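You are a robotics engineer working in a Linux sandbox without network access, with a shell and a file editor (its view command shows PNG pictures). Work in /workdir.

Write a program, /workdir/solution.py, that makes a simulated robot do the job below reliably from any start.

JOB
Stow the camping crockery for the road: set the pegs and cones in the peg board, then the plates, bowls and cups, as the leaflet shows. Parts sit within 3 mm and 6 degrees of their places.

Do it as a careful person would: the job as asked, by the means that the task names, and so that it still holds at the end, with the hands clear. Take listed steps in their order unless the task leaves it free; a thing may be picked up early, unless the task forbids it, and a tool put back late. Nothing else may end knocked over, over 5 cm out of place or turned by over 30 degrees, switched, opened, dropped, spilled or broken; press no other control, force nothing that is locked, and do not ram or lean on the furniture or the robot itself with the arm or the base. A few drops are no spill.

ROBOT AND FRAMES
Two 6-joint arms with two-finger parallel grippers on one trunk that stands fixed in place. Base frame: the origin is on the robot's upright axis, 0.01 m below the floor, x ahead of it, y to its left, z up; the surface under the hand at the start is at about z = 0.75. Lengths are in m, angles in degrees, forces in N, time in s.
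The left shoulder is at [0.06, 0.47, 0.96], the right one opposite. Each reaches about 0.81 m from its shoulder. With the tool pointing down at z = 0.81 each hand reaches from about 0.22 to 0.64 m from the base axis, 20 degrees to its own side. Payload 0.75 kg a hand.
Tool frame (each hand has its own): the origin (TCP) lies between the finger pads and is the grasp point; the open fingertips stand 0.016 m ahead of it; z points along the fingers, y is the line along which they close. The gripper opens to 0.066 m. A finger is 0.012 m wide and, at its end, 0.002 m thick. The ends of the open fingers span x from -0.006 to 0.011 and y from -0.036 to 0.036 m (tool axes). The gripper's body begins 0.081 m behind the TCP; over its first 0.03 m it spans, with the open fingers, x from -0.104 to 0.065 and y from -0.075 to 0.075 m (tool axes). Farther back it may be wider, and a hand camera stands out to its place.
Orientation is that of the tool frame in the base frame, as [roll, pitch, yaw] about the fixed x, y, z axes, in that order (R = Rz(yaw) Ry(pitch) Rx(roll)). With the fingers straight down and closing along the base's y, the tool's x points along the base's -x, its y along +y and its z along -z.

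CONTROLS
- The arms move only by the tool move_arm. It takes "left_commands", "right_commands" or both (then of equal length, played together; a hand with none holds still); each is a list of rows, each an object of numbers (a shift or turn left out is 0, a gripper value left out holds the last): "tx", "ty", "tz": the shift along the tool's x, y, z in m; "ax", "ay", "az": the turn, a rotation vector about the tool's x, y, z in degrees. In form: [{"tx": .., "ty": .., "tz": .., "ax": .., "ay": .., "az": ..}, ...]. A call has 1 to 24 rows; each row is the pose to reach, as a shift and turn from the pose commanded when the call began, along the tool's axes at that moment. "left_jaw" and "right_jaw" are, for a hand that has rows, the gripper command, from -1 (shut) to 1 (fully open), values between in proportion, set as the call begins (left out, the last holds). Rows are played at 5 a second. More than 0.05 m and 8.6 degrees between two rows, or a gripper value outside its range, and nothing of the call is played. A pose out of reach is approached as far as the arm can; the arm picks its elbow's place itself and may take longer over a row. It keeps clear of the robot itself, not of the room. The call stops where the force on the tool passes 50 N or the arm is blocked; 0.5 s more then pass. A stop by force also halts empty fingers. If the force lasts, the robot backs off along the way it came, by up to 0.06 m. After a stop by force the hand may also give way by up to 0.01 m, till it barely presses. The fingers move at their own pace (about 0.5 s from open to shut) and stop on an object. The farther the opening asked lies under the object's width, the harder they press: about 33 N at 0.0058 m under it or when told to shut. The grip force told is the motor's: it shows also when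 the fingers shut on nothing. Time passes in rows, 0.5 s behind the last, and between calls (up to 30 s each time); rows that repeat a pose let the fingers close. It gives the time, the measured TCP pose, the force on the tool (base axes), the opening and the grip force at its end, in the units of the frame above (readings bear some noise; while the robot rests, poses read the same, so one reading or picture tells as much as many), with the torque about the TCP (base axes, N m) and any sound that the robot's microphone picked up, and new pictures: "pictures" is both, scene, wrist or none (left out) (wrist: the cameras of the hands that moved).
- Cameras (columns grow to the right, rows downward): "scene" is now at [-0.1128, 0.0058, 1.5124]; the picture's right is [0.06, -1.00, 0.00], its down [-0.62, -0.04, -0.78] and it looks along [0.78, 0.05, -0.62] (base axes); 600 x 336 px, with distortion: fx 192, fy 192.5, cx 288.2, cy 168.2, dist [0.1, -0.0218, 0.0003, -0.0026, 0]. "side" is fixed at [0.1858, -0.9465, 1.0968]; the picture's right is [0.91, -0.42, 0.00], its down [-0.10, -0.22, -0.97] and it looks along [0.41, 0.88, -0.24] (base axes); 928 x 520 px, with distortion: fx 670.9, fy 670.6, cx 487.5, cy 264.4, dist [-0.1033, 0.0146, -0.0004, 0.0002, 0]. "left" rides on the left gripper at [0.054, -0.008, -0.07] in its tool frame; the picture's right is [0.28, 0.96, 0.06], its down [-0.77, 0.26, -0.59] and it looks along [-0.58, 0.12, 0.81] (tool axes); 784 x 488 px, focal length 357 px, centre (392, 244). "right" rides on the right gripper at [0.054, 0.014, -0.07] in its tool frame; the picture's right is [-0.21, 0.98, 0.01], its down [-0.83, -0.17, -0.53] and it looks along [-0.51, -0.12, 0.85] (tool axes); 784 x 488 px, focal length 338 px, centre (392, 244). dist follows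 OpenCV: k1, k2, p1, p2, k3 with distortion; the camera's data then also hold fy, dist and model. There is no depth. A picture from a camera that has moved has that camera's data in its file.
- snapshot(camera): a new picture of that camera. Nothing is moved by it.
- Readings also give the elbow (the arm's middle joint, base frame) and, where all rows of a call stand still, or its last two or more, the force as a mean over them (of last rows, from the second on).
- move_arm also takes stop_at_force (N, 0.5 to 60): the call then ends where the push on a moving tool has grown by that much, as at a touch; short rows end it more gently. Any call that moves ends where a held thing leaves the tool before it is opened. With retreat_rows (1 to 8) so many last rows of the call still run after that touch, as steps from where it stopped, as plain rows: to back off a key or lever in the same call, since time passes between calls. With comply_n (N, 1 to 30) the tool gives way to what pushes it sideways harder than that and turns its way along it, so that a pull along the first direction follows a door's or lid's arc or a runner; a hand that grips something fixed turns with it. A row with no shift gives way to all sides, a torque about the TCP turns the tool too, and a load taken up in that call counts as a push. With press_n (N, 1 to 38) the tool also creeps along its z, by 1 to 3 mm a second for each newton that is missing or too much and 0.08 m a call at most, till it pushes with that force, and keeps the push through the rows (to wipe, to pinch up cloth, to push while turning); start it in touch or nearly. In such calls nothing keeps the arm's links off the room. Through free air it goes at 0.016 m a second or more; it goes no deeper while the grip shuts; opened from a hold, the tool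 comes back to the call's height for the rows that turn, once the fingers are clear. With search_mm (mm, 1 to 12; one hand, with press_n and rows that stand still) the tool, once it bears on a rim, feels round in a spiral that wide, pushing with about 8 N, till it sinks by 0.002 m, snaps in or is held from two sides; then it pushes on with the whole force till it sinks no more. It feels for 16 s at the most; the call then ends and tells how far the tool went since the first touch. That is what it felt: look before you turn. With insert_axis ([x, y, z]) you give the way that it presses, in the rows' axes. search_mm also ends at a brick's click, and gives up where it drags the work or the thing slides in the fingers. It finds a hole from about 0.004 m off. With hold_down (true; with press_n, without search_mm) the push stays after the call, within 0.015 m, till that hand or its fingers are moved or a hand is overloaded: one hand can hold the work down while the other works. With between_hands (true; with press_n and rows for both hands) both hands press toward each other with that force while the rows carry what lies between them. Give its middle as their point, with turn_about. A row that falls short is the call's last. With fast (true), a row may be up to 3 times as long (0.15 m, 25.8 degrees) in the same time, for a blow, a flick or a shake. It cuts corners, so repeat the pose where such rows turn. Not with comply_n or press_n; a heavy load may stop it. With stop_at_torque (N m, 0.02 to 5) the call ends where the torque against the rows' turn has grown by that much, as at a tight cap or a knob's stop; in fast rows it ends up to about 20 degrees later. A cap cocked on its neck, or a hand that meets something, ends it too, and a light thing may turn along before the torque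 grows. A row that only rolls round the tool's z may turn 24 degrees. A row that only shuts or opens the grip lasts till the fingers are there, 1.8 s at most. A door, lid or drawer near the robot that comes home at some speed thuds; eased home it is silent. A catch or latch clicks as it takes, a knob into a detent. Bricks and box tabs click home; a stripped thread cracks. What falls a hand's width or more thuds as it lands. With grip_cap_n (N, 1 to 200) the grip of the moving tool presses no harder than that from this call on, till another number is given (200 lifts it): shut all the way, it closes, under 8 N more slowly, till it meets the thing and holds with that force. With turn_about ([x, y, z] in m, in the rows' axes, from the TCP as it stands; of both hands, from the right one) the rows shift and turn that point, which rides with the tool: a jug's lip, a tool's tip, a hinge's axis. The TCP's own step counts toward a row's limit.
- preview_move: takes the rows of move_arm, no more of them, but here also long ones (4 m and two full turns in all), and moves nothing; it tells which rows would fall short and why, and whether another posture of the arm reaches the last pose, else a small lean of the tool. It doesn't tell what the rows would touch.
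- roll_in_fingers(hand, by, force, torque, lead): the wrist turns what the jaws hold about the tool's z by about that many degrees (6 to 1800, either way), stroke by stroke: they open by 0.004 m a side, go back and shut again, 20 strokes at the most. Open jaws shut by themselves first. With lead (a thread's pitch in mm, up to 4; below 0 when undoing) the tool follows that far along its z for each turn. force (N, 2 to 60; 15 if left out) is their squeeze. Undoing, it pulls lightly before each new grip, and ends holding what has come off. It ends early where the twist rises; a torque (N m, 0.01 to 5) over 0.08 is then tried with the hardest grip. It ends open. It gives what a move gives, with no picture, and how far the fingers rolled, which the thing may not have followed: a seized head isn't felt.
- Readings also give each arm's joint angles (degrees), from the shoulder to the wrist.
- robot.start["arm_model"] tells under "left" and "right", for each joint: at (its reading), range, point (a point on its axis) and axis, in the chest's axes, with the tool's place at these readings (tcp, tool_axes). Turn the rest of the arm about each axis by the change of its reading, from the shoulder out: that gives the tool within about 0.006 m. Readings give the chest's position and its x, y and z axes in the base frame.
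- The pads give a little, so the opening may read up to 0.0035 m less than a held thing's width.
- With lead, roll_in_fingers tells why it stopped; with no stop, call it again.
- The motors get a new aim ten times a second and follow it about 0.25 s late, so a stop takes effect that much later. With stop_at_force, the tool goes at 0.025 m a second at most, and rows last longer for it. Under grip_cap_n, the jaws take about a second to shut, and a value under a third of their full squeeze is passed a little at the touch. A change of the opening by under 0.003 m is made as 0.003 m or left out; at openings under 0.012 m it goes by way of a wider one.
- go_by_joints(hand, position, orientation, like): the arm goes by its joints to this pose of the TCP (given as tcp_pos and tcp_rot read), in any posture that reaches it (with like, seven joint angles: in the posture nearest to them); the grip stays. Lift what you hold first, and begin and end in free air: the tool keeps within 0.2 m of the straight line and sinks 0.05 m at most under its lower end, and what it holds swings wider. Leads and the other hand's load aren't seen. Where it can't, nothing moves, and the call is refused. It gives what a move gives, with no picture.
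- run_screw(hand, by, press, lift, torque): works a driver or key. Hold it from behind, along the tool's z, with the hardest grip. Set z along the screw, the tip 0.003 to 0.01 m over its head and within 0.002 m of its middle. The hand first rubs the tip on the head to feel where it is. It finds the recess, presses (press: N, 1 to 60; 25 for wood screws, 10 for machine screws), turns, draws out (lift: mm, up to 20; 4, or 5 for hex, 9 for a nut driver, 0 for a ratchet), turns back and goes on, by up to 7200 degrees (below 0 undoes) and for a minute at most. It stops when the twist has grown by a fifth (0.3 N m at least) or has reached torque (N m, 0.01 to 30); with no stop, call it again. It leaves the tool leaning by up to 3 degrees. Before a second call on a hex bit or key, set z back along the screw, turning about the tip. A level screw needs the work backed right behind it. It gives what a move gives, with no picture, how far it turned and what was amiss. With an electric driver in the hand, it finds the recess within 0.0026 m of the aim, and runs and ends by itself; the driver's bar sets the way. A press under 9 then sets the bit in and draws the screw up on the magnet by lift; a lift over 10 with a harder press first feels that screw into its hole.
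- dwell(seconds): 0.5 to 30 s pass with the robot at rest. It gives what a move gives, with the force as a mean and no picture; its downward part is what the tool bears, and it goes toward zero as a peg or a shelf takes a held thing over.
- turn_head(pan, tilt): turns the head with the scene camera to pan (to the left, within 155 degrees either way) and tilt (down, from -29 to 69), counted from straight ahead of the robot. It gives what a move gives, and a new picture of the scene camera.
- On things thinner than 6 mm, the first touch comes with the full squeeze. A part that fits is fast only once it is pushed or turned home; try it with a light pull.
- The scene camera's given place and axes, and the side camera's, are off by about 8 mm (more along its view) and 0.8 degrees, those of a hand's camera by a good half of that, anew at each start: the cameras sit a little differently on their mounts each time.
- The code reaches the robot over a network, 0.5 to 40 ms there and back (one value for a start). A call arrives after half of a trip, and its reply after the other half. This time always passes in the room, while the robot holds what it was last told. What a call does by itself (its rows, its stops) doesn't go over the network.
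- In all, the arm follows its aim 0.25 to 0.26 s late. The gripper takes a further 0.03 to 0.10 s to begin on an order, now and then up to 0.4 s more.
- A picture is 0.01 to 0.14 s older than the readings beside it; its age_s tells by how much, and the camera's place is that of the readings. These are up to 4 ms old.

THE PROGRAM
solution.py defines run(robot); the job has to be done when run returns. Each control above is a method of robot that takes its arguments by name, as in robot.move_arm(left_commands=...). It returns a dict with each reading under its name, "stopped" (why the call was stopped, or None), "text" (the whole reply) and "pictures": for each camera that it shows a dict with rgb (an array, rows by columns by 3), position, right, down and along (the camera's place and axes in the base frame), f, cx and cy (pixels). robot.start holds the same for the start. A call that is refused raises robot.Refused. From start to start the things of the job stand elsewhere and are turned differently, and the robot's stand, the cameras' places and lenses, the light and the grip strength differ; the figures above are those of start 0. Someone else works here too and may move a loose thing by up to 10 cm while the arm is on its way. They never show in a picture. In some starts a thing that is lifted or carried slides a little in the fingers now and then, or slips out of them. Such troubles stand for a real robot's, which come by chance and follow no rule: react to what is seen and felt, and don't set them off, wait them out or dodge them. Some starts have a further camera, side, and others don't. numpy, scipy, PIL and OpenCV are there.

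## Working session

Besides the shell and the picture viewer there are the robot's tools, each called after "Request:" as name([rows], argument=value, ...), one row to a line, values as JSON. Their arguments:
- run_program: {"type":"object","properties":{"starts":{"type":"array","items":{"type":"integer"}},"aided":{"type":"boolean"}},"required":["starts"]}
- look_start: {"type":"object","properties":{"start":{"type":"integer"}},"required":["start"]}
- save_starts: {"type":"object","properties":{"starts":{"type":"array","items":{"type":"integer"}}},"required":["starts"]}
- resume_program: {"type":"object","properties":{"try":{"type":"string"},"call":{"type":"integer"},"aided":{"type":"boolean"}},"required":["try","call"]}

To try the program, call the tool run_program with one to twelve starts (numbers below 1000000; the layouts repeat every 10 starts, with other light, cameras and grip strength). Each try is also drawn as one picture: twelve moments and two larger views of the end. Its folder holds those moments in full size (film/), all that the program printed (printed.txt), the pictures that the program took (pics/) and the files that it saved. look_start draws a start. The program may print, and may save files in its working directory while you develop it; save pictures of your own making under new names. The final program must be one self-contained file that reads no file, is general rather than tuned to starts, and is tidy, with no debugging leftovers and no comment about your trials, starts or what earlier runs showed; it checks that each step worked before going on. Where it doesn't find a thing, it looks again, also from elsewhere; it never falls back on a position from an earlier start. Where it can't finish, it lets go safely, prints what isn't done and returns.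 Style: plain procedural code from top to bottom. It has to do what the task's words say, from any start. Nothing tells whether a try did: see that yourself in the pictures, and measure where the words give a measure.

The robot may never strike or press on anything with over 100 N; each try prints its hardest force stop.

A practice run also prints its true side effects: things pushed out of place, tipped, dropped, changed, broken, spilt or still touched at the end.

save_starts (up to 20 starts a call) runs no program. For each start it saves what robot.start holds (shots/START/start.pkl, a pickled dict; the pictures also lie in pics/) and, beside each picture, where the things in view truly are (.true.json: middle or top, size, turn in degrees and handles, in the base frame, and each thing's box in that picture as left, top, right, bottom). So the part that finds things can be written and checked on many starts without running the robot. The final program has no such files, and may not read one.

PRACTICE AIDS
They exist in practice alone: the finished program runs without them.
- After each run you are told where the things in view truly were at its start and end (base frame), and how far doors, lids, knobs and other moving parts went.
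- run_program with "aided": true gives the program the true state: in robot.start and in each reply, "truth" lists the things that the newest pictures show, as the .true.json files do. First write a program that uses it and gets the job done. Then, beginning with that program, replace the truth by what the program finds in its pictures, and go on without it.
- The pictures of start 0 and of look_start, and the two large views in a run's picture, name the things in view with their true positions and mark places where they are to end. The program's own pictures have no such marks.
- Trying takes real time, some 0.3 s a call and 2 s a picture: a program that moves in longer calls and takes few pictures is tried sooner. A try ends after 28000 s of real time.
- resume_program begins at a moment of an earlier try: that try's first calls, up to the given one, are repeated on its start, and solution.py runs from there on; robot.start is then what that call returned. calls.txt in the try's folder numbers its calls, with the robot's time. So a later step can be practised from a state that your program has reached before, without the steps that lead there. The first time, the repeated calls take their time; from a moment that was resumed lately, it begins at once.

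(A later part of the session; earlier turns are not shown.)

```bash
cd /workdir && sed -n 1,480p solution.py
```

```text
"""Stow the camping crockery: pegs, cones, plates, bowls and cups, as the leaflet shows."""
from itertools import combinations, product
from operator import itemgetter
from types import SimpleNamespace as Record

import cv2
import numpy as np
from scipy.optimize import least_squares
from scipy.spatial import cKDTree
from scipy.spatial.transform import Rotation

MM = 0.001
DEG = np.pi / 180
UP = np.array([0.0, 0.0, 1.0])
norm, inv, first_of = np.linalg.norm, np.linalg.inv, itemgetter(0)

# The kit at its nominal size; its true scale is measured on the board.
TABLE_Z = 0.75
PITCH = 0.055
BOARD_HALF = np.array([0.12, 0.175])
BOARD_THICKNESS = 0.018
HOLE_RADIUS = 0.0043
PIN = 0.0137
PINNED = ('peg', 'cone')
DISHES = ('plate', 'bowl')
HOLES = [(col, row) for row in range(4) for col in range(6)]

# The leaflet with its props, from the middle of its foot, in widths of its drawing of the board from above.
LEAFLET_LEAN = 29 * DEG
LEAFLET_BOX = np.array([[0, -2.17, 0], [1.7, 2.17, 3.14]])
PANEL_CORNERS = np.array([[0, -0.79, 0.865], [0, -1.79, 0.865], [0, -1.79, 0.165], [0, -0.79, 0.165]])

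# The hand, in the tool frame; a finger's y is counted from its pad.
OPENING = 0.066
HAND_LENGTH = 0.2
REACH = 0.594
FINGER_END = MM * np.array([[8.44, 0.05, 16.26], [-1.53, 0.05, 16.26], [8.44, 1.52, 16.26], [-1.53, 1.52, 16.26],
                            [15.69, 3.33, -20], [-7.89, 3.33, -20], [15.69, 17.61, -20], [-7.89, 17.61, -20]])
FINGER_ROOT = np.r_[FINGER_END[4:], MM * np.array([[33, 7, -55], [33, 30, -55], [-16, 7, -66], [-16, 30, -66]])]


class Trouble(Exception):
    """A step could not be done."""


# ---------------------------------------------------------------- geometry

def unit(v):
    return v / np.maximum(norm(v, axis=-1, keepdims=True), 1e-12)


def rotation(vector):
    return cv2.Rodrigues(np.asarray(vector, float))[0]


def rotation_vector(matrix):
    return Rotation.from_matrix(matrix[:3, :3]).as_rotvec()


def frame(position=(0, 0, 0), axes=np.eye(3)):
    pose = np.eye(4)
    pose[:3, :3], pose[:3, 3] = axes, position
    return pose


def small_move(six):
    return frame(six[:3], rotation(six[3:]))


def as_six(pose):
    return np.r_[pose[:3, 3], rotation_vector(pose)]


def turn_about(point, vector):
    axes = rotation(vector)
    return frame(point - axes @ point, axes)


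def shifted(pose, by):
    return frame(by) @ pose


def transform(pose, points):
    return points @ pose[:3, :3].T + pose[:3, 3]


def heading(angle):
    return np.array([np.cos(angle), np.sin(angle), 0.0])


def tool_pose(position, azimuth, tilt, roll=0.0):
    """Fingers down, then leaning toward the azimuth by tilt and rolled about themselves."""
    return frame(position, rotation(UP * azimuth) @ rotation([0, np.pi - tilt, 0]) @ rotation(UP * roll))


def between(a, b, part):
    turn = rotation(part * rotation_vector(inv(a) @ b))
    return frame(a[:3, 3] + part * (b[:3, 3] - a[:3, 3]), a[:3, :3] @ turn)


def turn_onto(a, b):
    """The shortest rotation vector that takes direction a to direction b."""
    cross = np.cross(a, b)
    return unit(cross) * np.arctan2(norm(cross), a @ b)


# ---------------------------------------------------------------- arms

JOINTS = [0, 1, 3, 4, 5, 6]
JOINT_MARGINS = DEG * np.array([4, 1, 4, 4, 4, 4])
SAG = DEG * np.array([0, -0.95, -0.2, 0, -0.15, 0])
FRICTION = DEG * np.array([0.1, 0.9, 0.3, 0.2, 0.2, 0.2])
LAG_NOISE = DEG * np.array([0.07, 0.2, 0.3, 0.25, 0.2, 0.25])
LAG_DOUBT = DEG * np.array([0.05, 0.25, 0.25, 0.15, 0.2, 0.1, 0.04, 0.2, 0.12, 0.06, 0.08, 0.06])
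COMMAND_DOUBT = np.array([0.005, 0.005, 0.008, 0.01, 0.01, 0.01])


def make_arm(start, name):
    model = start['arm_model'][name]
    chest = np.array(start['chest position'])
    arm = Record(name=name, side=1 if name == 'left' else -1,
                 axes=unit(np.array(model['axis'])[JOINTS]), points=np.array(model['point'])[JOINTS] + chest,
                 rest=DEG * np.array(model['at'])[JOINTS], limits=DEG * np.array(model['range'])[JOINTS],
                 tool=frame(model['tcp'] + chest, Rotation.from_matrix(np.array(model['tool_axes']).T).as_matrix()),
                 offsets=np.zeros(6), base_shift=np.zeros(3), lag=np.r_[SAG, FRICTION], way=np.zeros(6),
                 doubt=np.diag(np.r_[COMMAND_DOUBT, LAG_DOUBT] ** 2), held=None, sightings=[], finger_edges=None)
    arm.shoulder = arm.points[1]
    read_arm(arm, start)
    arm.command = shifted(arm.reading, 0.006 * UP)
    arm.mount = arm.given_mount = inv(arm.reading) @ camera_frame(start['pictures'][name])
    return arm


def forward(arm, joints):
    """The tool's pose, its Jacobian and the joints' places."""
    pose, axes, points = np.eye(4), [], []
    for axis, point, angle in zip(arm.axes, arm.points, joints - arm.rest):
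        axes.append(pose[:3, :3] @ axis)
        points.append(transform(pose, point))
        pose = pose @ turn_about(point, axis * angle)
    pose, axes, points = pose @ arm.tool, np.array(axes), np.array(points)
    return pose, np.r_[np.cross(axes, pose[:3, 3] - points).T, axes.T], points


def pose_error(goal, pose):
    return np.r_[goal[:3, 3] - pose[:3, 3], rotation_vector(goal[:3, :3] @ pose[:3, :3].T)]


def true_pose(arm, joints):
    return shifted(forward(arm, joints + arm.offsets)[0], arm.base_shift)


def joints_for(arm, goal, near):
    """The joint readings at which the tool truly stands at the goal; a straight wrist may miss its azimuth."""
    goal, joints = shifted(goal, -arm.base_shift), near
    weights, stay = np.array([1, 1, 1, 0.1, 0.1, 0.003]), np.diag([0, 0, 0, 3e-5, 0, 0])
    for _ in range(40):
        pose, jacobian, _ = forward(arm, joints + arm.offsets)
        weighted = jacobian.T * weights
        step = np.linalg.solve(weighted @ jacobian + stay + 1e-5 * np.eye(6), weighted @ pose_error(goal, pose) + stay @ (near - joints))
        joints = joints + step * min(1, 0.3 / max(np.abs(step).max(), 1e-9))
        if np.abs(step).max() < 1e-4:
            break
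    return joints


def wrist_offset(arm, pose):
    return pose[:3, 3] - HAND_LENGTH * pose[:3, 2] - arm.shoulder - arm.base_shift


def within_reach(arm, pose, reach=REACH):
    """The pose, drawn level toward the shoulder as far as needed."""
    wrist = wrist_offset(arm, pose)
    excess = norm(wrist[:2]) - np.sqrt(max(reach ** 2 - wrist[2] ** 2, 0.04))
    return shifted(pose, -max(excess, 0) * unit(wrist * [1, 1, 0]))


def bearing(arm, point):
    return np.arctan2(*(point - arm.shoulder - arm.base_shift)[1::-1])


def read_arm(arm, reply):
    axes = Rotation.from_euler('xyz', reply[arm.name + '_tcp_rot'], degrees=True).as_matrix()
    arm.reading = frame(reply[arm.name + '_tcp_pos'], axes)
    joints = DEG * np.array(reply[arm.name + '_joint angles'])[JOINTS]
    pose, jacobian, _ = forward(arm, joints)
    weighted = jacobian.T * np.array([30, 30, 30, 1, 1, 1])
    arm.joints = joints + np.linalg.solve(weighted @ jacobian + np.eye(6), weighted @ pose_error(arm.reading, pose))
    arm.pose = true_pose(arm, arm.joints)
    arm.gap = reply[arm.name + '_finger_gap']
    if arm.held:
        arm.held.pose = arm.pose @ arm.grip


def lag_terms(arm, joints, way):
    """The matrix that turns sag and friction into how far each joint's command has to lead it."""
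    pose, _, points = forward(arm, joints)
    out = heading(bearing(arm, points[4]))
    weight = np.ones(6)
    weight[1] = np.array([0.8, 1.02, 0.43]) @ (np.array([points[2], points[4], pose[:3, 3]]) - arm.shoulder) @ out
    return np.c_[np.diag(weight), np.diag(weight * way)]


def learn_lag(arm, commanded, moved):
    """Kalman update of the commanded pose, which no reading tells, and of sag and friction."""
    jacobian = forward(arm, commanded)[1]
    terms = lag_terms(arm, arm.joints, arm.way)
    model = np.c_[-np.linalg.solve(jacobian.T @ jacobian + 1e-5 * np.eye(6), jacobian.T), terms][moved]
    surprise = (commanded - arm.joints - terms @ arm.lag)[moved]
    arm.doubt = arm.doubt + np.diag(np.r_[0.02 * COMMAND_DOUBT, 0.2 * LAG_DOUBT[:6], 0.05 * LAG_DOUBT[6:]] ** 2)
    spread = model @ arm.doubt @ model.T + np.diag(LAG_NOISE[moved] ** 2)
    if surprise @ np.linalg.solve(spread, surprise) > 60:
        arm.doubt[:6, :6] += np.diag(COMMAND_DOUBT ** 2)
        return
    gain = arm.doubt @ model.T @ inv(spread)
    change = gain @ surprise
    arm.doubt = arm.doubt - gain @ model @ arm.doubt
    arm.command = frame(arm.command[:3, 3] + change[:3], rotation(change[3:6]) @ arm.command[:3, :3])
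    arm.lag = arm.lag + change[6:]


def lose(thing):
    """Note that a part has to be looked for, beginning where it last was."""
    if thing.holder:
        thing.holder.held = None
    thing.last = thing.pose[:3, 3]
    thing.pose = thing.holder = thing.place = None


def send(w, arm, commands, **options):
    """One call of move_arm through the given commanded poses."""
    rows = [as_six(inv(arm.command) @ command) / [1, 1, 1, DEG, DEG, DEG] for command in commands]
    rows = [dict(zip(('tx', 'ty', 'tz', 'ax', 'ay', 'az'), map(float, row))) for row in rows]
    try:
        reply = w.robot.move_arm(**{arm.name + '_commands': rows}, **options)
    except w.robot.Refused as refusal:
        raise Trouble(f'a move was refused ({refusal})') from None
    for each in w.arms:
        read_arm(each, reply)
    arm.command = commands[-1]
    dropped = arm.held and (arm.gap < 0.4 * arm.held_gap or 'left the tool' in reply['text'])
    if reply['stopped'] or 'out of reach' in reply['text']:
        leading = forward(arm, arm.joints + lag_terms(arm, arm.joints, arm.way) @ arm.lag)[0]
        arm.command = arm.reading if reply['stopped'] else leading
        arm.doubt[:6, :6] += np.diag((2 * COMMAND_DOUBT) ** 2)
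    elif not dropped:
        return
    if dropped:
        lose(arm.held)
    raise Trouble('it slipped out of the fingers' if dropped else reply['stopped'] or 'the arm did not get there')


def eased(a, b, pace):
    """Poses from a to b, at most pace apart, that begin and end gently."""
    length = max(norm(b[:3, 3] - a[:3, 3]), min(pace, 0.035) * norm(rotation_vector(inv(a) @ b)) / (6 * DEG), 1e-6)
    count = 1
    while True:
        steps = np.minimum(pace, 0.002 * 2.7 ** np.minimum(np.arange(count) + 0.5, np.arange(count)[::-1]))
        if steps.sum() >= length:
            return [between(a, b, part) for part in np.cumsum(steps) / steps.sum()]
        count += 1


def follow(w, arm, path, free=True):
    """Play a path of joint readings, each joint's command leading by its sag and friction."""
    commands, before = [], arm.joints
    for index, joints in enumerate(path):
        step = joints - (path[index - 1] if index else before)
        way = np.clip(arm.way + step / (0.02 * DEG), -1, 1)
        slack = [joints - step] if abs(way[1] - arm.way[1]) > 0.5 and np.abs(step).max() < DEG else []
        arm.way = way
        for goal in slack + [joints]:
            commanded = goal + lag_terms(arm, goal, way) @ arm.lag
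            last, command = commands[-1] if commands else arm.command, forward(arm, commanded)[0]
            change = as_six(inv(last) @ command)
            parts = int(max(norm(change[:3]) / 0.048, norm(change[3:]) / (8 * DEG))) + 1
            commands += [between(last, command, (k + 1) / parts) for k in range(parts)]
    for first in range(0, len(commands), 24):
        send(w, arm, commands[first:first + 24])
    moved = (np.abs(arm.way) > 0.99) & (np.abs(np.array(path) - before).max(0) > 0.1 * DEG)
    if free and moved.any():
        learn_lag(arm, commanded, moved)


def line_path(arm, joints, goals, pace=0.03):
    path = [joints]
    for goal in goals:
        for step in eased(true_pose(arm, path[-1]), goal, pace):
            path.append(joints_for(arm, within_reach(arm, step, REACH + 0.006), path[-1]))
    return path[1:]


def move(w, arm, *goals, pace=0.03, **options):
    """Take the tool in straight lines through the goals."""
    follow(w, arm, line_path(arm, arm.joints, goals, pace), **options)


def set_jaw(w, arm, opening, rows=3, **options):
    jaw = float(np.clip(2 * opening / OPENING - 1, -1, 1))
    send(w, arm, [arm.command] * rows, **{arm.name + '_jaw': jaw}, **options)


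# ---------------------------------------------------------------- pictures

def camera_frame(picture):
    axes = Rotation.from_matrix(np.c_[picture['right'], picture['down'], picture['along']]).as_matrix()
    return frame(picture['position'], axes)


def project(view, points, pose=None):
    pose = view.pose if pose is None else pose
    local = (points - pose[:3, 3]) @ pose[:3, :3]
    return local[..., :2] / np.maximum(local[..., 2:], 1e-3) * view.f + view.centre


def on_level(view, pixels, height):
    rays = np.c_[(pixels - view.centre) / view.f, np.ones(len(pixels))] @ view.pose[:3, :3].T
    return view.pose[:3, 3] + rays * (height - view.pose[2, 3]) / np.minimum(rays[:, 2:], -1e-3)


def sample(image, pixels, outside=0):
    """The image's values at pixel positions given in an array of any shape."""
    flat = np.clip(pixels.reshape(-1, 2), -9, 9999).astype(np.float32)
    padded = np.r_[flat, np.zeros((1024 - len(flat) % 1024, 2), np.float32)].reshape(-1, 1024, 2)
    values = cv2.remap(image, padded, None, cv2.INTER_LINEAR, borderValue=(outside,) * 4)
    return values.reshape((-1,) + image.shape[2:])[:len(flat)].reshape(pixels.shape[:-1] + image.shape[2:])


def finger_points(points, gap, side):
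    return (points + [0, gap / 2, 0]) * [1, side, 1]


def fill_hull(mask, pixels, value):
    cv2.fillConvexPoly(mask, cv2.convexHull(np.clip(pixels, -20000, 20000).round().astype(np.int32)), value)


def hand_view(w, arm, picture):
    view = Record(arm=arm, rgb=picture['rgb'].astype(np.float32), f=picture['f'], joints=arm.joints,
                  centre=np.array([picture['cx'], picture['cy']]) - 0.5, pose=arm.pose @ arm.mount, maps={})
    clear = np.ones(view.rgb.shape[:2], np.float32)
    for each in w.arms:
        for points in [finger_points(part, each.gap, side) for side in (-1, 1) for part in (FINGER_END, FINGER_ROOT)]:
            points = transform(each.pose, points)
            if each is arm or transform(inv(view.pose), points)[:, 2].min() > 0.01:
                fill_hull(clear, project(view, points), 0)
    view.clear = cv2.erode(clear, np.ones((7, 7)), borderValue=0)
    return view


def snapshot(w, arm):
    return hand_view(w, arm, w.robot.snapshot(camera=arm.name)['pictures'][arm.name])


def find_edges(image, pixels, normals, reach):
    """How far along each normal the strongest nearby edge lies, and its strength."""
    steps = np.arange(-reach - 1.5, reach + 1.6, 0.5)
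    line = pixels[:, None] + steps[:, None] * normals[:, None]
    along = normals[:, None, ::-1] * [1, -1]
    profile = sum(sample(image, line + k * along) for k in (-1.2, 0, 1.2)) / 3
    slope = norm((profile[:, 3:] - profile[:, :-3]).reshape(len(pixels), len(steps) - 3, -1), axis=2) / 1.5
    places = (steps[3:] + steps[:-3])[1:-1] / 2
    before, here, after = slope[:, :-2], slope[:, 1:-1], slope[:, 2:]
    peaks = here * ((here >= before) & (here > after))
    best = np.arange(len(pixels)), np.argmax(np.sqrt(peaks) * (1 - 0.6 * (places / reach) ** 2), axis=1)
    bend = np.minimum(before[best] - 2 * here[best] + after[best], -1e-6)
    return places[best[1]] + np.clip(0.25 * (before[best] - after[best]) / bend, -0.25, 0.25), peaks[best]


def pixel_motion(view, points, shifts):
    """How the points' pixels move (points, 2, ways) when they are shifted in several ways (points, ways, 3)."""
    local = ((points - view.pose[:3, 3]) @ view.pose[:3, :3])[:, None]
    change = shifts @ view.pose[:3, :3]
    depth = np.maximum(local[..., 2:], 1e-3)
    return (view.f * (change[..., :2] - local[..., :2] * change[..., 2:] / depth) / depth).transpose(0, 2, 1)


def rigid_shifts(points, pivot, axes=np.eye(3)):
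    """The points' shifts for a unit move along, and a unit turn about, each of the axes (rows)."""
    return np.concatenate([np.broadcast_to(axes, (len(points), 3, 3)), np.cross(axes, (points - pivot)[:, None])], 1)


# ---------------------------------------------------------------- the board and calibration

def hole_places(board, scale, holes=HOLES):
    holes = np.array(holes, float)
    return transform(board, PITCH * scale * np.c_[holes[:, 1] - 1.5, 2.5 - holes[:, 0], np.zeros(len(holes))])


def hole_place(w, hole):
    return hole_places(w.board, w.scale, [hole])[0]


def dark_spots(view, height):
    """The centres of hole-sized dark spots in wood at the given height."""
    red = cv2.GaussianBlur(view.rgb[:, :, 0], (0, 0), 0.7)
    around = cv2.morphologyEx(red, cv2.MORPH_CLOSE, np.ones((45, 45)))
    contours, _ = cv2.findContours((red < 0.62 * around).astype(np.uint8), cv2.RETR_LIST, cv2.CHAIN_APPROX_NONE)
    spots = []
    for contour in contours:
        x, y, width, tall = cv2.boundingRect(contour)
        box = np.s_[max(y - 3, 0):y + tall + 3, max(x - 3, 0):x + width + 3]
        if not 7 <= len(contour) <= 220 or view.clear[box].mean() < 0.9 or min(x, y) < 3:
            continue
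        patch = view.rgb[box]
        ring = np.r_[patch[0], patch[-1], patch[:, 0], patch[:, -1]]
        wood = np.median(ring, axis=0)
        if wood[0] < 1.1 * wood[2] or wood[1] < 0.45 * wood[0] or ring[:, 0].min() < 0.7 * wood[0]:
            continue
        if cv2.contourArea(contour) < 0.85 * cv2.contourArea(cv2.convexHull(contour)) - 2:
            continue
        darkness = np.clip((0.8 - red[box] / wood[0]) / 0.3, 0, 1)
        moments = cv2.moments(darkness)
        if moments['m00'] < 5:
            continue
        pixel = np.array([moments['m10'], moments['m01']]) / moments['m00'] + [x - 3, y - 3]
        corners = on_level(view, pixel + np.array([[0, 0], [1, 0], [0, 1]]), height)
        area = moments['m00'] * norm(np.cross(corners[1] - corners[0], corners[2] - corners[0]))
        if 0.5 < area / (np.pi * HOLE_RADIUS ** 2) < 2.2:
            spots.append(pixel)
    return np.array(spots).reshape(-1, 2)


def number_holes(view, spots, height):
    """Number the spots of an empty board by where their lattice ends: (hole indices, pixels) or None."""
    places, members = on_level(view, spots, height)[:, :2], np.zeros(len(spots), bool)
    for seed in places:
        steps = [places[np.argmin(norm(places - seed - step, axis=1))] - seed for step in ([0, -PITCH], [PITCH, 0])]
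        if max(norm(steps[0] - [0, -PITCH]), norm(steps[1] - [PITCH, 0])) > 0.6 * PITCH or abs(np.linalg.det(steps)) < 1e-3:
            continue
        cells = (places - seed) @ inv(steps)
        for span in (1.5, 2.5, 3.5, 5.5, 5.5):
            good = (norm(cells - cells.round(), axis=1) < 0.17) & (np.abs(cells).max(1) < span)
            mapping = np.linalg.lstsq(np.c_[places, np.ones(len(places))][good], cells[good].round(), rcond=None)[0]
            cells = places @ mapping[:2] + mapping[2]
        if good.sum() > members.sum():
            members, lattice = good, cells[good].round()
    if members.sum() < 8 or (np.ptp(lattice, axis=0) < 2).any():
        return None
    to_picture, scores = cv2.findHomography(lattice, spots[members], cv2.RANSAC, 2)[0], {}
    if to_picture is None:
        return None
    for hole in HOLES:
        window = np.median(lattice, axis=0).round() - hole + HOLES
        shown = sample(view.clear, cv2.perspectiveTransform(window[None], to_picture)[0]) > 0.9
        found = norm(window[:, None] - lattice, axis=2).min(1) < 0.5
        scores[tuple(window[0])] = found.sum() - 0.7 * (shown & ~found).sum()
    second, first = sorted(scores, key=scores.get)[-2:]
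    cells = (lattice - first).astype(int)
    inside = ((cells >= 0) & (cells <= HOLES[-1])).all(1)
    return (cells[inside] @ [1, 6], spots[members][inside]) if scores[first] > scores[second] + 1.5 else None


def fit_camera(view, points, pixels, doubt):
    """The camera pose that shows the points at the pixels, what they tell of it, and the misfits."""
    fitted, total = Record(**vars(view)), np.zeros(6)
    prior = np.diag(np.repeat([doubt, doubt / 0.25], 3) ** -2.0)
    for round_ in range(7):
        misfit = pixels - project(fitted, points)
        slopes = -pixel_motion(fitted, points, rigid_shifts(points, fitted.pose[:3, 3], fitted.pose[:3, :3].T))
        weights = 1 / (0.25 ** 2 + (norm(misfit, axis=1) ** 2 / 4 if round_ > 1 else np.zeros(len(points))))
        told = np.einsum('n,nai,naj->ij', weights, slopes, slopes)
        total += np.linalg.solve(told + prior, np.einsum('n,nai,na->i', weights, slopes, misfit) - prior @ total)
        fitted.pose = view.pose @ small_move(total)
    return fitted.pose, told, norm(pixels - project(fitted, points), axis=1)


def near_grid(w, view, spots, slack):
    """Pair spots with holes that are expected within slack of them: (hole indices, pixels) or None."""
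    if len(spots) < 2:
        return None
    holes = hole_places(w.board, w.scale)
    gaps = (holes[None] - on_level(view, spots, w.board[2, 3])[:, None])[..., :2]
    shifts = gaps[norm(gaps, axis=2) < slack]
    if len(shifts) < 2:
        return None
    width = max(0.003, slack / 3)
    shift = shifts[np.argmax(np.exp(-(norm(shifts[:, None] - shifts, axis=2) / width) ** 2).sum(1))]
    distances = norm(gaps - shift, axis=2) / width
    for limit in (6, 3, 1.5):
        good, nearest = distances.min(1) < 1, distances.argmin(1)
```

```bash
cd /workdir && sed -n 481,930p solution.py
```

```text
        if good.sum() < 2:
            return None
        pose = fit_camera(view, holes[nearest[good]], spots[good], slack / 3)[0]
        distances = norm(project(view, holes, pose)[None] - spots[:, None], axis=2) / limit
    good = distances.min(1) < 1
    return (distances.argmin(1)[good], spots[good]) if good.sum() >= 2 else None


def find_finger_edges(arm, views):
    """The camera's lens, points on the open fingers' outline, where they are seen, and the outline's normals."""
    brightest = np.max([view.rgb.mean(2) for view in views], axis=0)
    points, normals = [], []
    for side in (-1, 1):
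        corners = finger_points(FINGER_END, OPENING, side)
        for a, b, first, last in ((0, 1, 0.3, 0.7), (1, 5, 0.12, 0.55), (2, 6, 0.1, 0.5)):
            along = unit(np.diff(project(views[0], corners[[a, b]], arm.mount), axis=0)[0])
            points += [corners[a] + part * (corners[b] - corners[a]) for part in np.linspace(first, last, 6)]
            normals += [[along[1], -along[0]]] * 6
    points, normals = np.array(points), np.array(normals)
    pixels = project(views[0], points, arm.mount)
    offsets, strengths = find_edges(brightest, pixels, normals, 14)
    good = strengths > 0.5 * np.median(strengths)
    return Record(f=views[0].f, centre=views[0].centre), points[good], (pixels + offsets[:, None] * normals)[good], normals[good]


CALIBRATION_DOUBT = np.r_[DEG * np.array([1.2, 0.3, 0.3, 3, 1.5, 3]), [0.003, 0.003, 0.005], [0.5 * DEG] * 3, [0.002] * 3]


def calibrate(w):
    """Fit the board's place and scale, the joints' zero errors and the cameras' mounts to all sightings."""
    def apply(x):
        w.board, w.scale = frame(x[:3], rotation(UP * x[3])), x[4]
        for arm, own in zip(w.arms, x[5:].reshape(2, -1) * CALIBRATION_DOUBT):
            arm.offsets, arm.mount, arm.base_shift = own[:6], arm.given_mount @ small_move(own[6:12]), own[12:]

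    def misfit(x):
        apply(x)
        parts = [x[5:], [(x[2] - TABLE_Z - BOARD_THICKNESS) / 0.01, (x[4] - 1) / 0.06]]
        for arm in w.arms:
            for seen in arm.sightings:
                camera = w.board @ frame(seen.on_board[:3, 3] * w.scale, seen.on_board[:3, :3])
                parts.append(seen.weight @ as_six(inv(camera) @ true_pose(arm, seen.joints) @ arm.mount))
            if arm.finger_edges:
                lens, points, pixels, normals = arm.finger_edges
                parts.append(((project(lens, points, arm.mount) - pixels) * normals).sum(1))
        return np.concatenate(parts)

    fit = least_squares(misfit, w.calibration, loss='soft_l1', f_scale=3, x_scale='jac', max_nfev=40)
    w.calibration = fit.x
    apply(fit.x)
    for arm in w.arms:
        arm.pose = true_pose(arm, arm.joints)


def sight_board(w, arm, view):
    """Add a picture of the board to the calibration, if its holes can be told apart."""
    spots = dark_spots(view, w.board[2, 3])
    match = near_grid(w, view, spots, 0.024) if len(arm.sightings) > 3 else number_holes(view, spots, w.board[2, 3])
    if match is None or len(match[0]) < 5:
        return
    pose, told, misfit = fit_camera(view, hole_places(w.board, w.scale)[match[0]], match[1], 0.1)
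    if np.median(misfit) < 0.6:
        on_board = inv(w.board) @ pose
        on_board[:3, 3] /= w.scale
        spread = inv(told + 100 * np.eye(6)) + np.diag(np.repeat([0.25 * MM, 0.05 * DEG], 3) ** 2)
        if not any(each.sightings for each in w.arms):
            w.calibration[:4] = as_six(view.pose @ inv(on_board))[[0, 1, 2, 5]]
        arm.sightings.append(Record(joints=view.joints, on_board=on_board, weight=np.linalg.cholesky(inv(spread)).T))
        calibrate(w)


# ---------------------------------------------------------------- finding the parts

# Each part's outer profile (radius, height) as it is stowed, from the face that it rests on.
PROFILES = {'peg': [(6.1, 0), (6.1, 65.4), (2.6, 70.3)], 'cone': [(21.8, 0), (21.8, 12), (16.9, 36)], 'pin': [(3.9, 0), (3.9, 13.7)],
            'plate': [(54.7, 0), (69.9, 25.6)], 'bowl': [(29.2, 0), (46.8, 47.2)], 'cup': [(30.7, 0), (24.7, 71.1)]}
FLOORS = {'plate': (51.7, 3.9), 'bowl': (26.6, 4.2)}
HUES = {'teal': (175, 40), 'orange': (21, 18), 'red': (5, 19), 'yellow': (43, 17), 'blue': (220, 30)}
KIT = {'teal': ('plate', 2), 'orange': ('bowl', 2), 'red': ('cup', 1), 'yellow': ('cup', 1), 'blue': ('cup', 1),
       'grey': ('cone', 3), 'white': ('peg', 8)}
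RESTING_TILTS = {'peg': (0, 75, 90, 90, 105), 'cone': (0, 38, 101, 101, 180), 'plate': (0, 0, 12, 30),
                 'bowl': (0, 0, 20, 70), 'cup': (0, 20, 95, 95, 95, 180)}
NESTING = {'plate': 0.007, 'bowl': 0.0102}
FAINT = 15
STANDING = np.array([1, 1, 0.1, 0, 0, 0])
SLIDING = np.array([1, 1, 1, 0, 0, 0])
LOOSE = np.array([3 * MM] * 3 + [4 * DEG] * 3)


def profile(w, thing):
    return MM * w.scale * np.array(PROFILES[thing.kind])


def outline(w, thing, view, poses, count):
    """Points on the part's visible edges at each pose, their pixels and the edges' normals."""
    shape = profile(w, thing)
    eye = np.einsum('nji,nj->ni', poses[:, :3, :3], view.pose[:3, 3] - poses[:, :3, 3])
    facing, distance = np.arctan2(eye[:, 1:2], eye[:, :1]), norm(eye[:, :2], axis=1, keepdims=True) + 1e-6
    spacing = (2 * shape[-1, 1] + np.pi * (shape[0, 0] + 2 * shape[-1, 0])) / count
    points, tangents, halves = [], [], []

    def on_shape(angle, radius, height):
        return np.stack(np.broadcast_arrays(radius * np.cos(angle), radius * np.sin(angle), height), -1)

    for low, high in zip(shape, shape[1:]):
        rise = high - low
        halves.append(np.arccos(np.clip((low[0] + rise[0] * (eye[:, 2:] - low[1]) / rise[1]) / distance, -1, 1)))
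        steps = int(norm(rise) / spacing) + 1
        radii, heights = (low + (np.arange(steps)[:, None] + 0.5) / steps * rise).T
        for angle in (facing - halves[-1], facing + halves[-1]):
            points.append(on_shape(angle, radii, heights))
            tangents.append(on_shape(angle, rise[0] + 0 * radii, rise[1]) * (np.sin(halves[-1]) > 0.2)[..., None])
    for end, open_to_eye, arc in ((0, eye[:, 2:] < 0, np.pi), (-1, eye[:, 2:] > shape[-1, 1], 2 * np.pi)):
        half, steps = np.where(open_to_eye, np.pi, halves[end]), int(arc * shape[end, 0] / spacing) + 2
        angle = facing + half * np.linspace(-1, 1, 2 * steps + 1)[1::2]
        points.append(on_shape(angle, *shape[end]))
        tangents.append(on_shape(angle + np.pi / 2, 1.0 * (half > 0.2), 0))
    if thing.kind in DISHES:
        for under in [other for other in w.things if other.kind == thing.kind and other.place and other is not thing]:
            apart = norm(under.pose[:2, 3] - poses[:, :2, 3], axis=1)[:, None, None] > 0.02
            tangents = [tangent * (apart | (point[..., 2:] > shape[-1, 1] - NESTING[thing.kind])) for point, tangent in zip(points, tangents)]
        angle = facing + np.linspace(0, 2 * np.pi, count // 2, endpoint=False)
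        points.append(on_shape(angle, *MM * w.scale * np.array(FLOORS[thing.kind])))
        sight = eye[:, None] - points[-1]
        at_rim = points[-1] + sight * (shape[-1, 1] - points[-1][..., 2:]) / np.maximum(sight[..., 2:], MM)
        tangents.append(on_shape(angle + np.pi / 2, 1.0 * (norm(at_rim[..., :2], axis=2) < shape[-1, 0] - 0.006), 0))
    points = np.concatenate(points, 1) @ poses[:, :3, :3].transpose(0, 2, 1) + poses[:, None, :3, 3]
    tangents = unit(np.concatenate(tangents, 1)) @ poses[:, :3, :3].transpose(0, 2, 1)
    pixels = project(view, points)
    return points, pixels, unit(project(view, points + 0.1 * MM * tangents) - pixels)[..., ::-1] * [1, -1]


def surface(shape, pose, count=24):
    angles = np.linspace(0, 2 * np.pi, count, endpoint=False)
    return transform(pose, (shape[:, None, [0, 0, 1]] * np.c_[np.cos(angles), np.sin(angles), np.ones(count)]).reshape(-1, 3))


def middle(w, thing, pose=None):
    return transform(thing.pose if pose is None else pose, UP * profile(w, thing)[-1, 1] / 2)


def colour_map(view, colour):
    """Where the picture may show the given colour."""
    if colour not in view.maps:
        hue, saturation, value = cv2.split(cv2.cvtColor(cv2.GaussianBlur(view.rgb, (0, 0), 1.2) / 255, cv2.COLOR_RGB2HSV))
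        light = np.percentile(value[view.clear > 0], 75)
        if colour == 'white':
            mask = (saturation < 0.48) & (value > 0.36 * light)
        elif colour == 'grey':
            mask = (saturation < 0.35) & (value < 0.62 * light)
        else:
            centre, width = HUES[colour]
            mask = (np.abs((hue - centre + 180) % 360 - 180) < width) & (saturation > (0.15 if centre > 90 else 0.5))
        view.maps[colour] = mask.astype(np.uint8)
    return view.maps[colour]


def edge_map(view):
    """Each pixel's edge direction as a doubled angle's cosine and sine, faded where the edge is faint."""
    if 'edges' not in view.maps:
        soft = cv2.GaussianBlur(view.rgb, (0, 0), 0.9)
        across, down = cv2.Sobel(soft, -1, 1, 0) / 8, cv2.Sobel(soft, -1, 0, 1) / 8
        parts = np.dstack([(across ** 2 - down ** 2).sum(2), (2 * across * down).sum(2), (across ** 2 + down ** 2).sum(2)])
        parts = cv2.GaussianBlur(parts, (0, 0), 0.8)
        view.maps['edges'] = parts[..., :2] / (parts[..., 2:] + FAINT)
    return view.maps['edges']


def skin(w, thing, pose, margin=0.0):
    """Points all over the part's side."""
    shape = profile(w, thing)
    heights = np.linspace(0, shape[-1, 1], 7)
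    return surface(np.c_[np.interp(heights, shape[:, 1], shape[:, 0]) + margin, heights], pose)


def has_fallen_into(w, thing, pose, other):
    """Whether a peg or cone at this pose lies in the other part, a dish."""
    return thing.kind in PINNED and other.kind in DISHES and distance_to(profile(w, other), other.pose, middle(w, thing, pose)) < 3 * MM


def open_to_view(w, view, thing, pose):
    """Where neither the fingers nor a nearer part cover a part at this pose."""
    mask, eye, own = view.clear.copy(), view.pose[:3, 3], skin(w, thing, pose)
    for other in w.things:
        if other is not thing and other.pose is not None and not has_fallen_into(w, thing, pose, other):
            points = skin(w, other, other.pose, 1.5 * MM)
            offset = points.mean(0) - own.mean(0)
            if norm(offset[:2]) < 0.012 or points[:, 2].min() > own[:, 2].max() or points[:, 2].max() < own[:, 2].mean():
                nearer = offset[2] > 0
            else:
                nearer = norm((points.mean(0) - eye)[:2]) < norm((own.mean(0) - eye)[:2])
            ahead = points[(points - eye) @ view.pose[:3, 2] > 0.003]
            if nearer and len(ahead):
                fill_hull(mask, project(view, ahead), 0)
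    return mask


def showing(w, thing, views, pose):
    """The views that show most of a part at this pose from near by."""
    chosen = []
    for view in views:
        _, pixels, normals = (each[0] for each in outline(w, thing, view, pose[None], 40))
        edge = norm(normals, axis=1)
        if sample(open_to_view(w, view, thing, pose), pixels) @ edge > 0.55 * edge.sum() and norm((view.pose - pose)[:3, 3]) < 0.5:
            chosen.append(view)
    return chosen


def likeness(w, thing, views, poses):
    """From 0 to 1, how well the views show the part's outline and colour at each pose."""
    if len(poses) > 3000:
        return np.concatenate([likeness(w, thing, views, some) for some in np.array_split(poses, len(poses) // 2000 + 1)])
    shape = profile(w, thing)
    core = surface(np.array([shape[0] * 0.6 + [0, 0.2 * shape[-1, 1]], shape[-1] * [0.6, 0.85]]), np.eye(4), 5)
    core = core @ poses[:, :3, :3].transpose(0, 2, 1) + poses[:, None, :3, 3]
    total, weight = np.zeros(len(poses)), np.full(len(poses), 0.15)
    for view in views:
        mask = open_to_view(w, view, thing, poses[0]) if len(poses) == 1 else view.clear
        pixels = project(view, core)
        shown = sample(mask, pixels)
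        coloured = (sample(colour_map(view, thing.colour), pixels) * shown).sum(1) / (shown.sum(1) + 0.01)
        shown, likely = shown.mean(1), coloured > 0.45
        if likely.any():
            _, pixels, normals = outline(w, thing, view, poses[likely], 36)
            seen = sample(mask, pixels) * norm(normals, axis=2)
            doubled = np.stack([normals[..., 0] ** 2 - normals[..., 1] ** 2, 2 * normals.prod(2)], 2)
            along = np.maximum((sample(edge_map(view), pixels) * doubled).sum(2), 0) ** 2
            shown[likely] = seen.sum(1) / (norm(normals, axis=2).sum(1) + 0.01)
            total[likely] += (shown ** 2 * coloured)[likely] * (along * seen).sum(1) / (seen.sum(1) + 0.01)
        weight += shown ** 2
    return total / weight


def fit_part(w, thing, views, pose, doubt, reaches=(8, 5, 3, 2, 2), axes=np.eye(3), pivot=None):
    """Move the pose till the outline lies on the views' edges; gives it and the share of the outline that does."""
    total, start = np.zeros(6), pose
    pivot = pose[:3, 3] if pivot is None else pivot
    masks = [open_to_view(w, view, thing, pose) for view in views]
    prior = np.diag(np.maximum(doubt, 1e-6) ** -2.0)
    for reach in reaches:
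        slopes, offsets, firm = [], [], []
        for view, mask in zip(views, masks):
            points, pixels, normals = (each[0] for each in outline(w, thing, view, pose[None], 110))
            seen = sample(mask, pixels) * norm(normals, axis=1) > 0.9
            if seen.sum() > 8:
                offset, strength = find_edges(view.rgb, pixels[seen], normals[seen], reach)
                motion = pixel_motion(view, points[seen], rigid_shifts(points[seen], pivot + total[:3] @ axes, axes))
                slopes.append(np.einsum('na,nai->ni', normals[seen], motion))
                offsets.append(offset)
                firm.append(strength ** 2 / (strength ** 2 + 25))
        if not slopes:
            return start, 0.0
        slopes, offsets, firm, step = np.concatenate(slopes), np.concatenate(offsets), np.concatenate(firm), np.zeros(6)
        for width in (reach, reach / 2, reach / 3):
            weighted = slopes.T * firm / (1 + ((offsets - slopes @ step) / width) ** 2) ** 2 / 2
            step = np.linalg.solve(weighted @ slopes + prior, weighted @ offsets - prior @ total)
        total += step
        pose = shifted(turn_about(pivot, total[3:] @ axes) @ start, total[:3] @ axes)
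    return pose, np.sum((np.abs(offsets - slopes @ step) < 1.3) & (firm > 0.4)) / max(len(firm), 24)


def best_fit(w, thing, views, starts, doubt, enough=0.84, **options):
    """Fit from one starting pose after another, till enough of the outline lies on edges."""
    best = starts[0], 0.0
    for start in starts:
        fit = fit_part(w, thing, views, start, doubt, (12, 8, 5, 3, 2, 2), **options)
        if fit[1] > best[1] + 0.04:
            best = fit
        if best[1] > enough:
            break
    return best


def landmarks(w, view):
    """The holes, pegs and cones that a view shows on the board: their places in the board's frame, and their pixels."""
    holes, spots = near_grid(w, view, dark_spots(view, w.board[2, 3]), 0.011) or ([], [])
    points, pixels = list(hole_places(w.board, w.scale)[holes]), list(spots)
    for thing in w.things if len(holes) < 8 else []:
        if thing.place and thing.kind in PINNED:
            pose, share = fit_part(w, thing, [view], thing.place.pose, SLIDING * 1.5 * MM, (6, 3, 2))
            if share > 0.85:
                points.append(middle(w, thing, thing.place.pose))
                pixels.append(project(view, middle(w, thing, pose)))
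    return transform(inv(w.board), np.reshape(points, (-1, 3))), np.reshape(pixels, (-1, 2))


def over_board(w, places):
    return (np.abs(transform(inv(w.board), places)[..., :2]) < BOARD_HALF * w.scale).all(-1)


def move_board(w, motion):
    """The board lies loose: take its places and what is on it along when it has moved."""
    for thing in w.things:
        if thing.pose is not None and not thing.holder and over_board(w, thing.pose[:3, 3]):
            thing.pose = motion @ thing.pose
    for place in w.places + w.spare_holes:
        place.pose = motion @ place.pose
    w.board = motion @ w.board


def anchored(w, views):
    """Let the board follow what the views show of it, then correct each view's pose by the board."""
    for view in views:
        view.pose = true_pose(view.arm, view.joints) @ view.arm.mount
    sighted = [(view, points, pixels) for view in views for points, pixels in [landmarks(w, view)] if len(points)]
    told, pull = np.diag(np.array([0.9 * MM, 0.9 * MM, 0.2 * DEG]) ** -2), np.zeros(3)
    for view, points, pixels in sighted:
        places = transform(w.board, points)
        slopes = pixel_motion(view, places, rigid_shifts(places, w.board[:3, 3])[:, [0, 1, 5]])
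        weight = 1 / (1.5 + len(points))
        told += weight * np.einsum('nai,naj->ij', slopes, slopes)
        pull += weight * np.einsum('nai,na->i', slopes, pixels - project(view, places))
    x, y, turn = np.linalg.solve(told, pull)
    move_board(w, shifted(turn_about(w.board[:3, 3], UP * turn), [x, y, 0]))
    for view, points, pixels in sighted:
        view.pose = fit_camera(view, transform(w.board, points), pixels, 0.0008)[0]
    return views


def both_views(w):
    return anchored(w, [snapshot(w, arm) for arm in w.arms])


def level_under(w, places):
    """The height of the table, or of the board or a holder on it, under each place."""
    on_holder = (norm(places[:, None, :2] - np.reshape(w.sockets, (-1, 2)), axis=2) < 0.034).any(1)
    return w.board[2, 3] - BOARD_THICKNESS * w.scale * ~(on_holder | over_board(w, places))


def spread_poses(low, high, count, height):
    """About count upright poses, spread evenly between two corners."""
    step = np.sqrt(np.subtract(high, low).prod() / count)
    x, y = np.meshgrid(np.arange(low[0], high[0], step), np.arange(low[1], high[1], step))
    poses = np.tile(np.eye(4), (x.size, 1, 1))
    poses[:, :3, 3] = np.c_[x.ravel(), y.ravel(), np.full(x.size, height)]
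    return poses


def best_poses(poses, scores, count, apart):
    chosen, scores = [], scores.copy()
    while len(chosen) < count and scores.max() > 0.1:
        chosen.append(poses[scores.argmax()])
        scores[norm(poses[:, :2, 3] - chosen[-1][:2, 3], axis=1) < apart] = 0
    return np.array(chosen)


def coarser(view, factor):
    rgb, clear = (cv2.resize(image, None, fx=1 / factor, fy=1 / factor, interpolation=cv2.INTER_AREA) for image in (view.rgb, view.clear))
    return Record(rgb=rgb, clear=clear, pose=view.pose, f=view.f / factor, centre=(view.centre + 0.5) / factor - 0.5, maps={})


def resting_poses(w, thing, places):
    """A pose in which the part may stand or lie, with its middle over each of the places."""
    shape, count = profile(w, thing), len(places)
    tilts, headings = w.random.choice(RESTING_TILTS[thing.kind], count) * DEG, w.random.uniform(0, 2 * np.pi, count)
    poses = np.tile(np.eye(4), (count, 1, 1))
    poses[:, :3, :3] = Rotation.from_euler('ZY', np.c_[headings, tilts]).as_matrix()
    poses[:, :2, 3] = places[:, :2] - poses[:, :2, 2] * shape[-1, 1] / 2
    poses[:, 2, 3] = level_under(w, places) + (np.c_[np.sin(tilts), -np.cos(tilts)] @ shape.T).max(1)
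    return poses


def jiggled(w, thing, poses, size):
    shape = profile(w, thing)
    moves = np.tile(np.eye(4), (len(poses), 1, 1))
    moves[:, :3, :3] = Rotation.from_rotvec(w.random.normal(0, size / norm(shape[-1] * [1, 0.5]), (len(poses), 3))).as_matrix()
    moves[:, :3, 3] = w.random.normal(0, size, (len(poses), 3)) + (UP - moves[:, :3, 2]) * shape[-1, 1] / 2
    return poses @ moves


def is_another(w, thing, poses):
    """Which of the poses are those of a like part that is known, or have been ruled out."""
    likes = [other for other in w.things + w.ruled_out if other.colour == thing.colour and other.pose is not None and other is not thing]
    known = np.reshape([middle(w, other) for other in likes], (-1, 3))
    middles = poses[:, :3, 3] + poses[:, :3, 2] * profile(w, thing)[-1, 1] / 2
    room = [0.03, 0.03, 0.55 * NESTING[thing.kind]] if thing.kind in DISHES else 0.012
    return (norm((middles[:, None] - known) / room, axis=2) < 1).any(1)


def finding(w, thing, views, pose, doubt):
    """The pose near this one that fits best, how clearly the views show the part there, ends and all, and whether that is sure."""
    pose, share = fit_part(w, thing, views, pose, doubt, (4, 3, 2, 2))
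    if share < 0.72:
        return Record(pose=pose, clarity=0, sure=False)
    score, *beside = (likeness(w, thing, views, (pose @ frame(UP * along))[None])[0] for along in (0, -0.009, 0.009))
    clarity = share ** 3 * (score - max(beside)) * (score > 0.3)
    return Record(pose=pose, clarity=clarity, sure=clarity > 0.035 and (share > 0.95 or len(views) > 2 and (share > 0.9 or clarity > 0.13)))


def seek_standing(w, thing, views, low, high):
    """Findings of such parts, upright, between two corners."""
    poses, findings = spread_poses(low, high, 60000, w.board[2, 3]), []
    if thing.kind not in PINNED:
        poses[:, 2, 3] = level_under(w, poses[:, :3, 3])
    scores = likeness(w, thing, views, poses) * ~is_another(w, thing, poses)
    for pose in best_poses(poses, scores, 45 if thing.kind == 'peg' else 10, 0.012):
        near = spread_poses(pose[:2, 3] - 3 * MM, pose[:2, 3] + 3 * MM, 64, pose[2, 3])
        findings.append(finding(w, thing, views, near[likeness(w, thing, views, near).argmax()], STANDING * 3 * MM))
    return findings


def seek_fallen(w, thing, views, centre, reach):
    """Findings of such parts in any attitude round a place, sought from coarse to fine."""
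    poses = resting_poses(w, thing, centre + w.random.uniform(-reach, reach, (30000, 3)))
    poses[:, 2, 3] += 0.04 * w.random.random(len(poses)) ** 4
    for factor in (4, 4, 3, 2, 2, 1, 1):
        shown = [coarser(view, min(factor, 2) if thing.kind == 'peg' else factor) for view in views]
        scores = sum(likeness(w, thing, [view], poses) for view in shown)
        best = best_poses(poses, scores * ~is_another(w, thing, poses), 20 + 10 * factor, 0.012 if thing.kind == 'peg' else 0.006)
        if not len(best):
            return []
        poses = np.r_[best, jiggled(w, thing, np.repeat(best, 100, 0), factor * 0.8 * MM)]
    return [finding(w, thing, views, pose, LOOSE) for pose in best if len(showing(w, thing, views, pose)) > 1]


def right_way_round(w, peg, views, pose):
    """A lying peg's two ends look much alike: turn and shift its pose till the pin is where one is seen."""
    pin, reverse = Record(kind='pin', colour=peg.colour), frame(UP * profile(w, peg)[-1, 1], rotation([np.pi, 0, 0]))
    poses = np.array([way @ frame(UP * along * MM) for way in (pose, pose @ reverse) for along in range(-20, 21)])
    return poses[np.argmax(likeness(w, peg, views, poses) + likeness(w, pin, views, poses @ frame(-UP * PIN * w.scale)) / 2)]


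def distinct(w, thing, findings, earlier=()):
    """The findings that are worth a look, clearest first: one for each spot, and none at the spots of earlier ones."""
    chosen = []
    for found in sorted(findings, key=lambda each: -each.clarity):
        gaps = [norm(middle(w, thing, found.pose) - middle(w, thing, other.pose)) for other in [*chosen, *earlier]]
        if found.clarity > 0.02 and min(gaps, default=1) > 0.022 and not is_another(w, thing, found.pose[None])[0]:
            chosen.append(found)
    return chosen


def adopt(w, thing, found):
    thing.pose = found.pose
    if thing.kind in PINNED and thing.pose[2, 2] > 0.99:
        w.sockets.append(thing.pose[:2, 3])


# ---------------------------------------------------------------- keeping clear

def box_points(low, high, counts):
    return np.stack(np.meshgrid(*map(np.linspace, low, high, counts)), -1).reshape(-1, 3)


def hand_points(arm, gap):
    """Points over the fingers, the gripper's body and its camera, in the tool frame."""
    finger = np.concatenate([np.linspace(part[:4], part[4:], 6) for part in (FINGER_END, FINGER_ROOT[[0, 1, 2, 3, 4, 6, 5, 7]])])
    finger = np.concatenate([finger, (finger[:, ::2] + finger[:, 1::2]) / 2], 1).reshape(-1, 3)
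    camera = arm.given_mount[:3, 3] + box_points([-0.006, -0.011, -0.02], [0.018, 0.011, 0.003], (3, 3, 3))
    return np.r_[finger_points(finger, gap, 1), finger_points(finger, gap, -1), camera,
```

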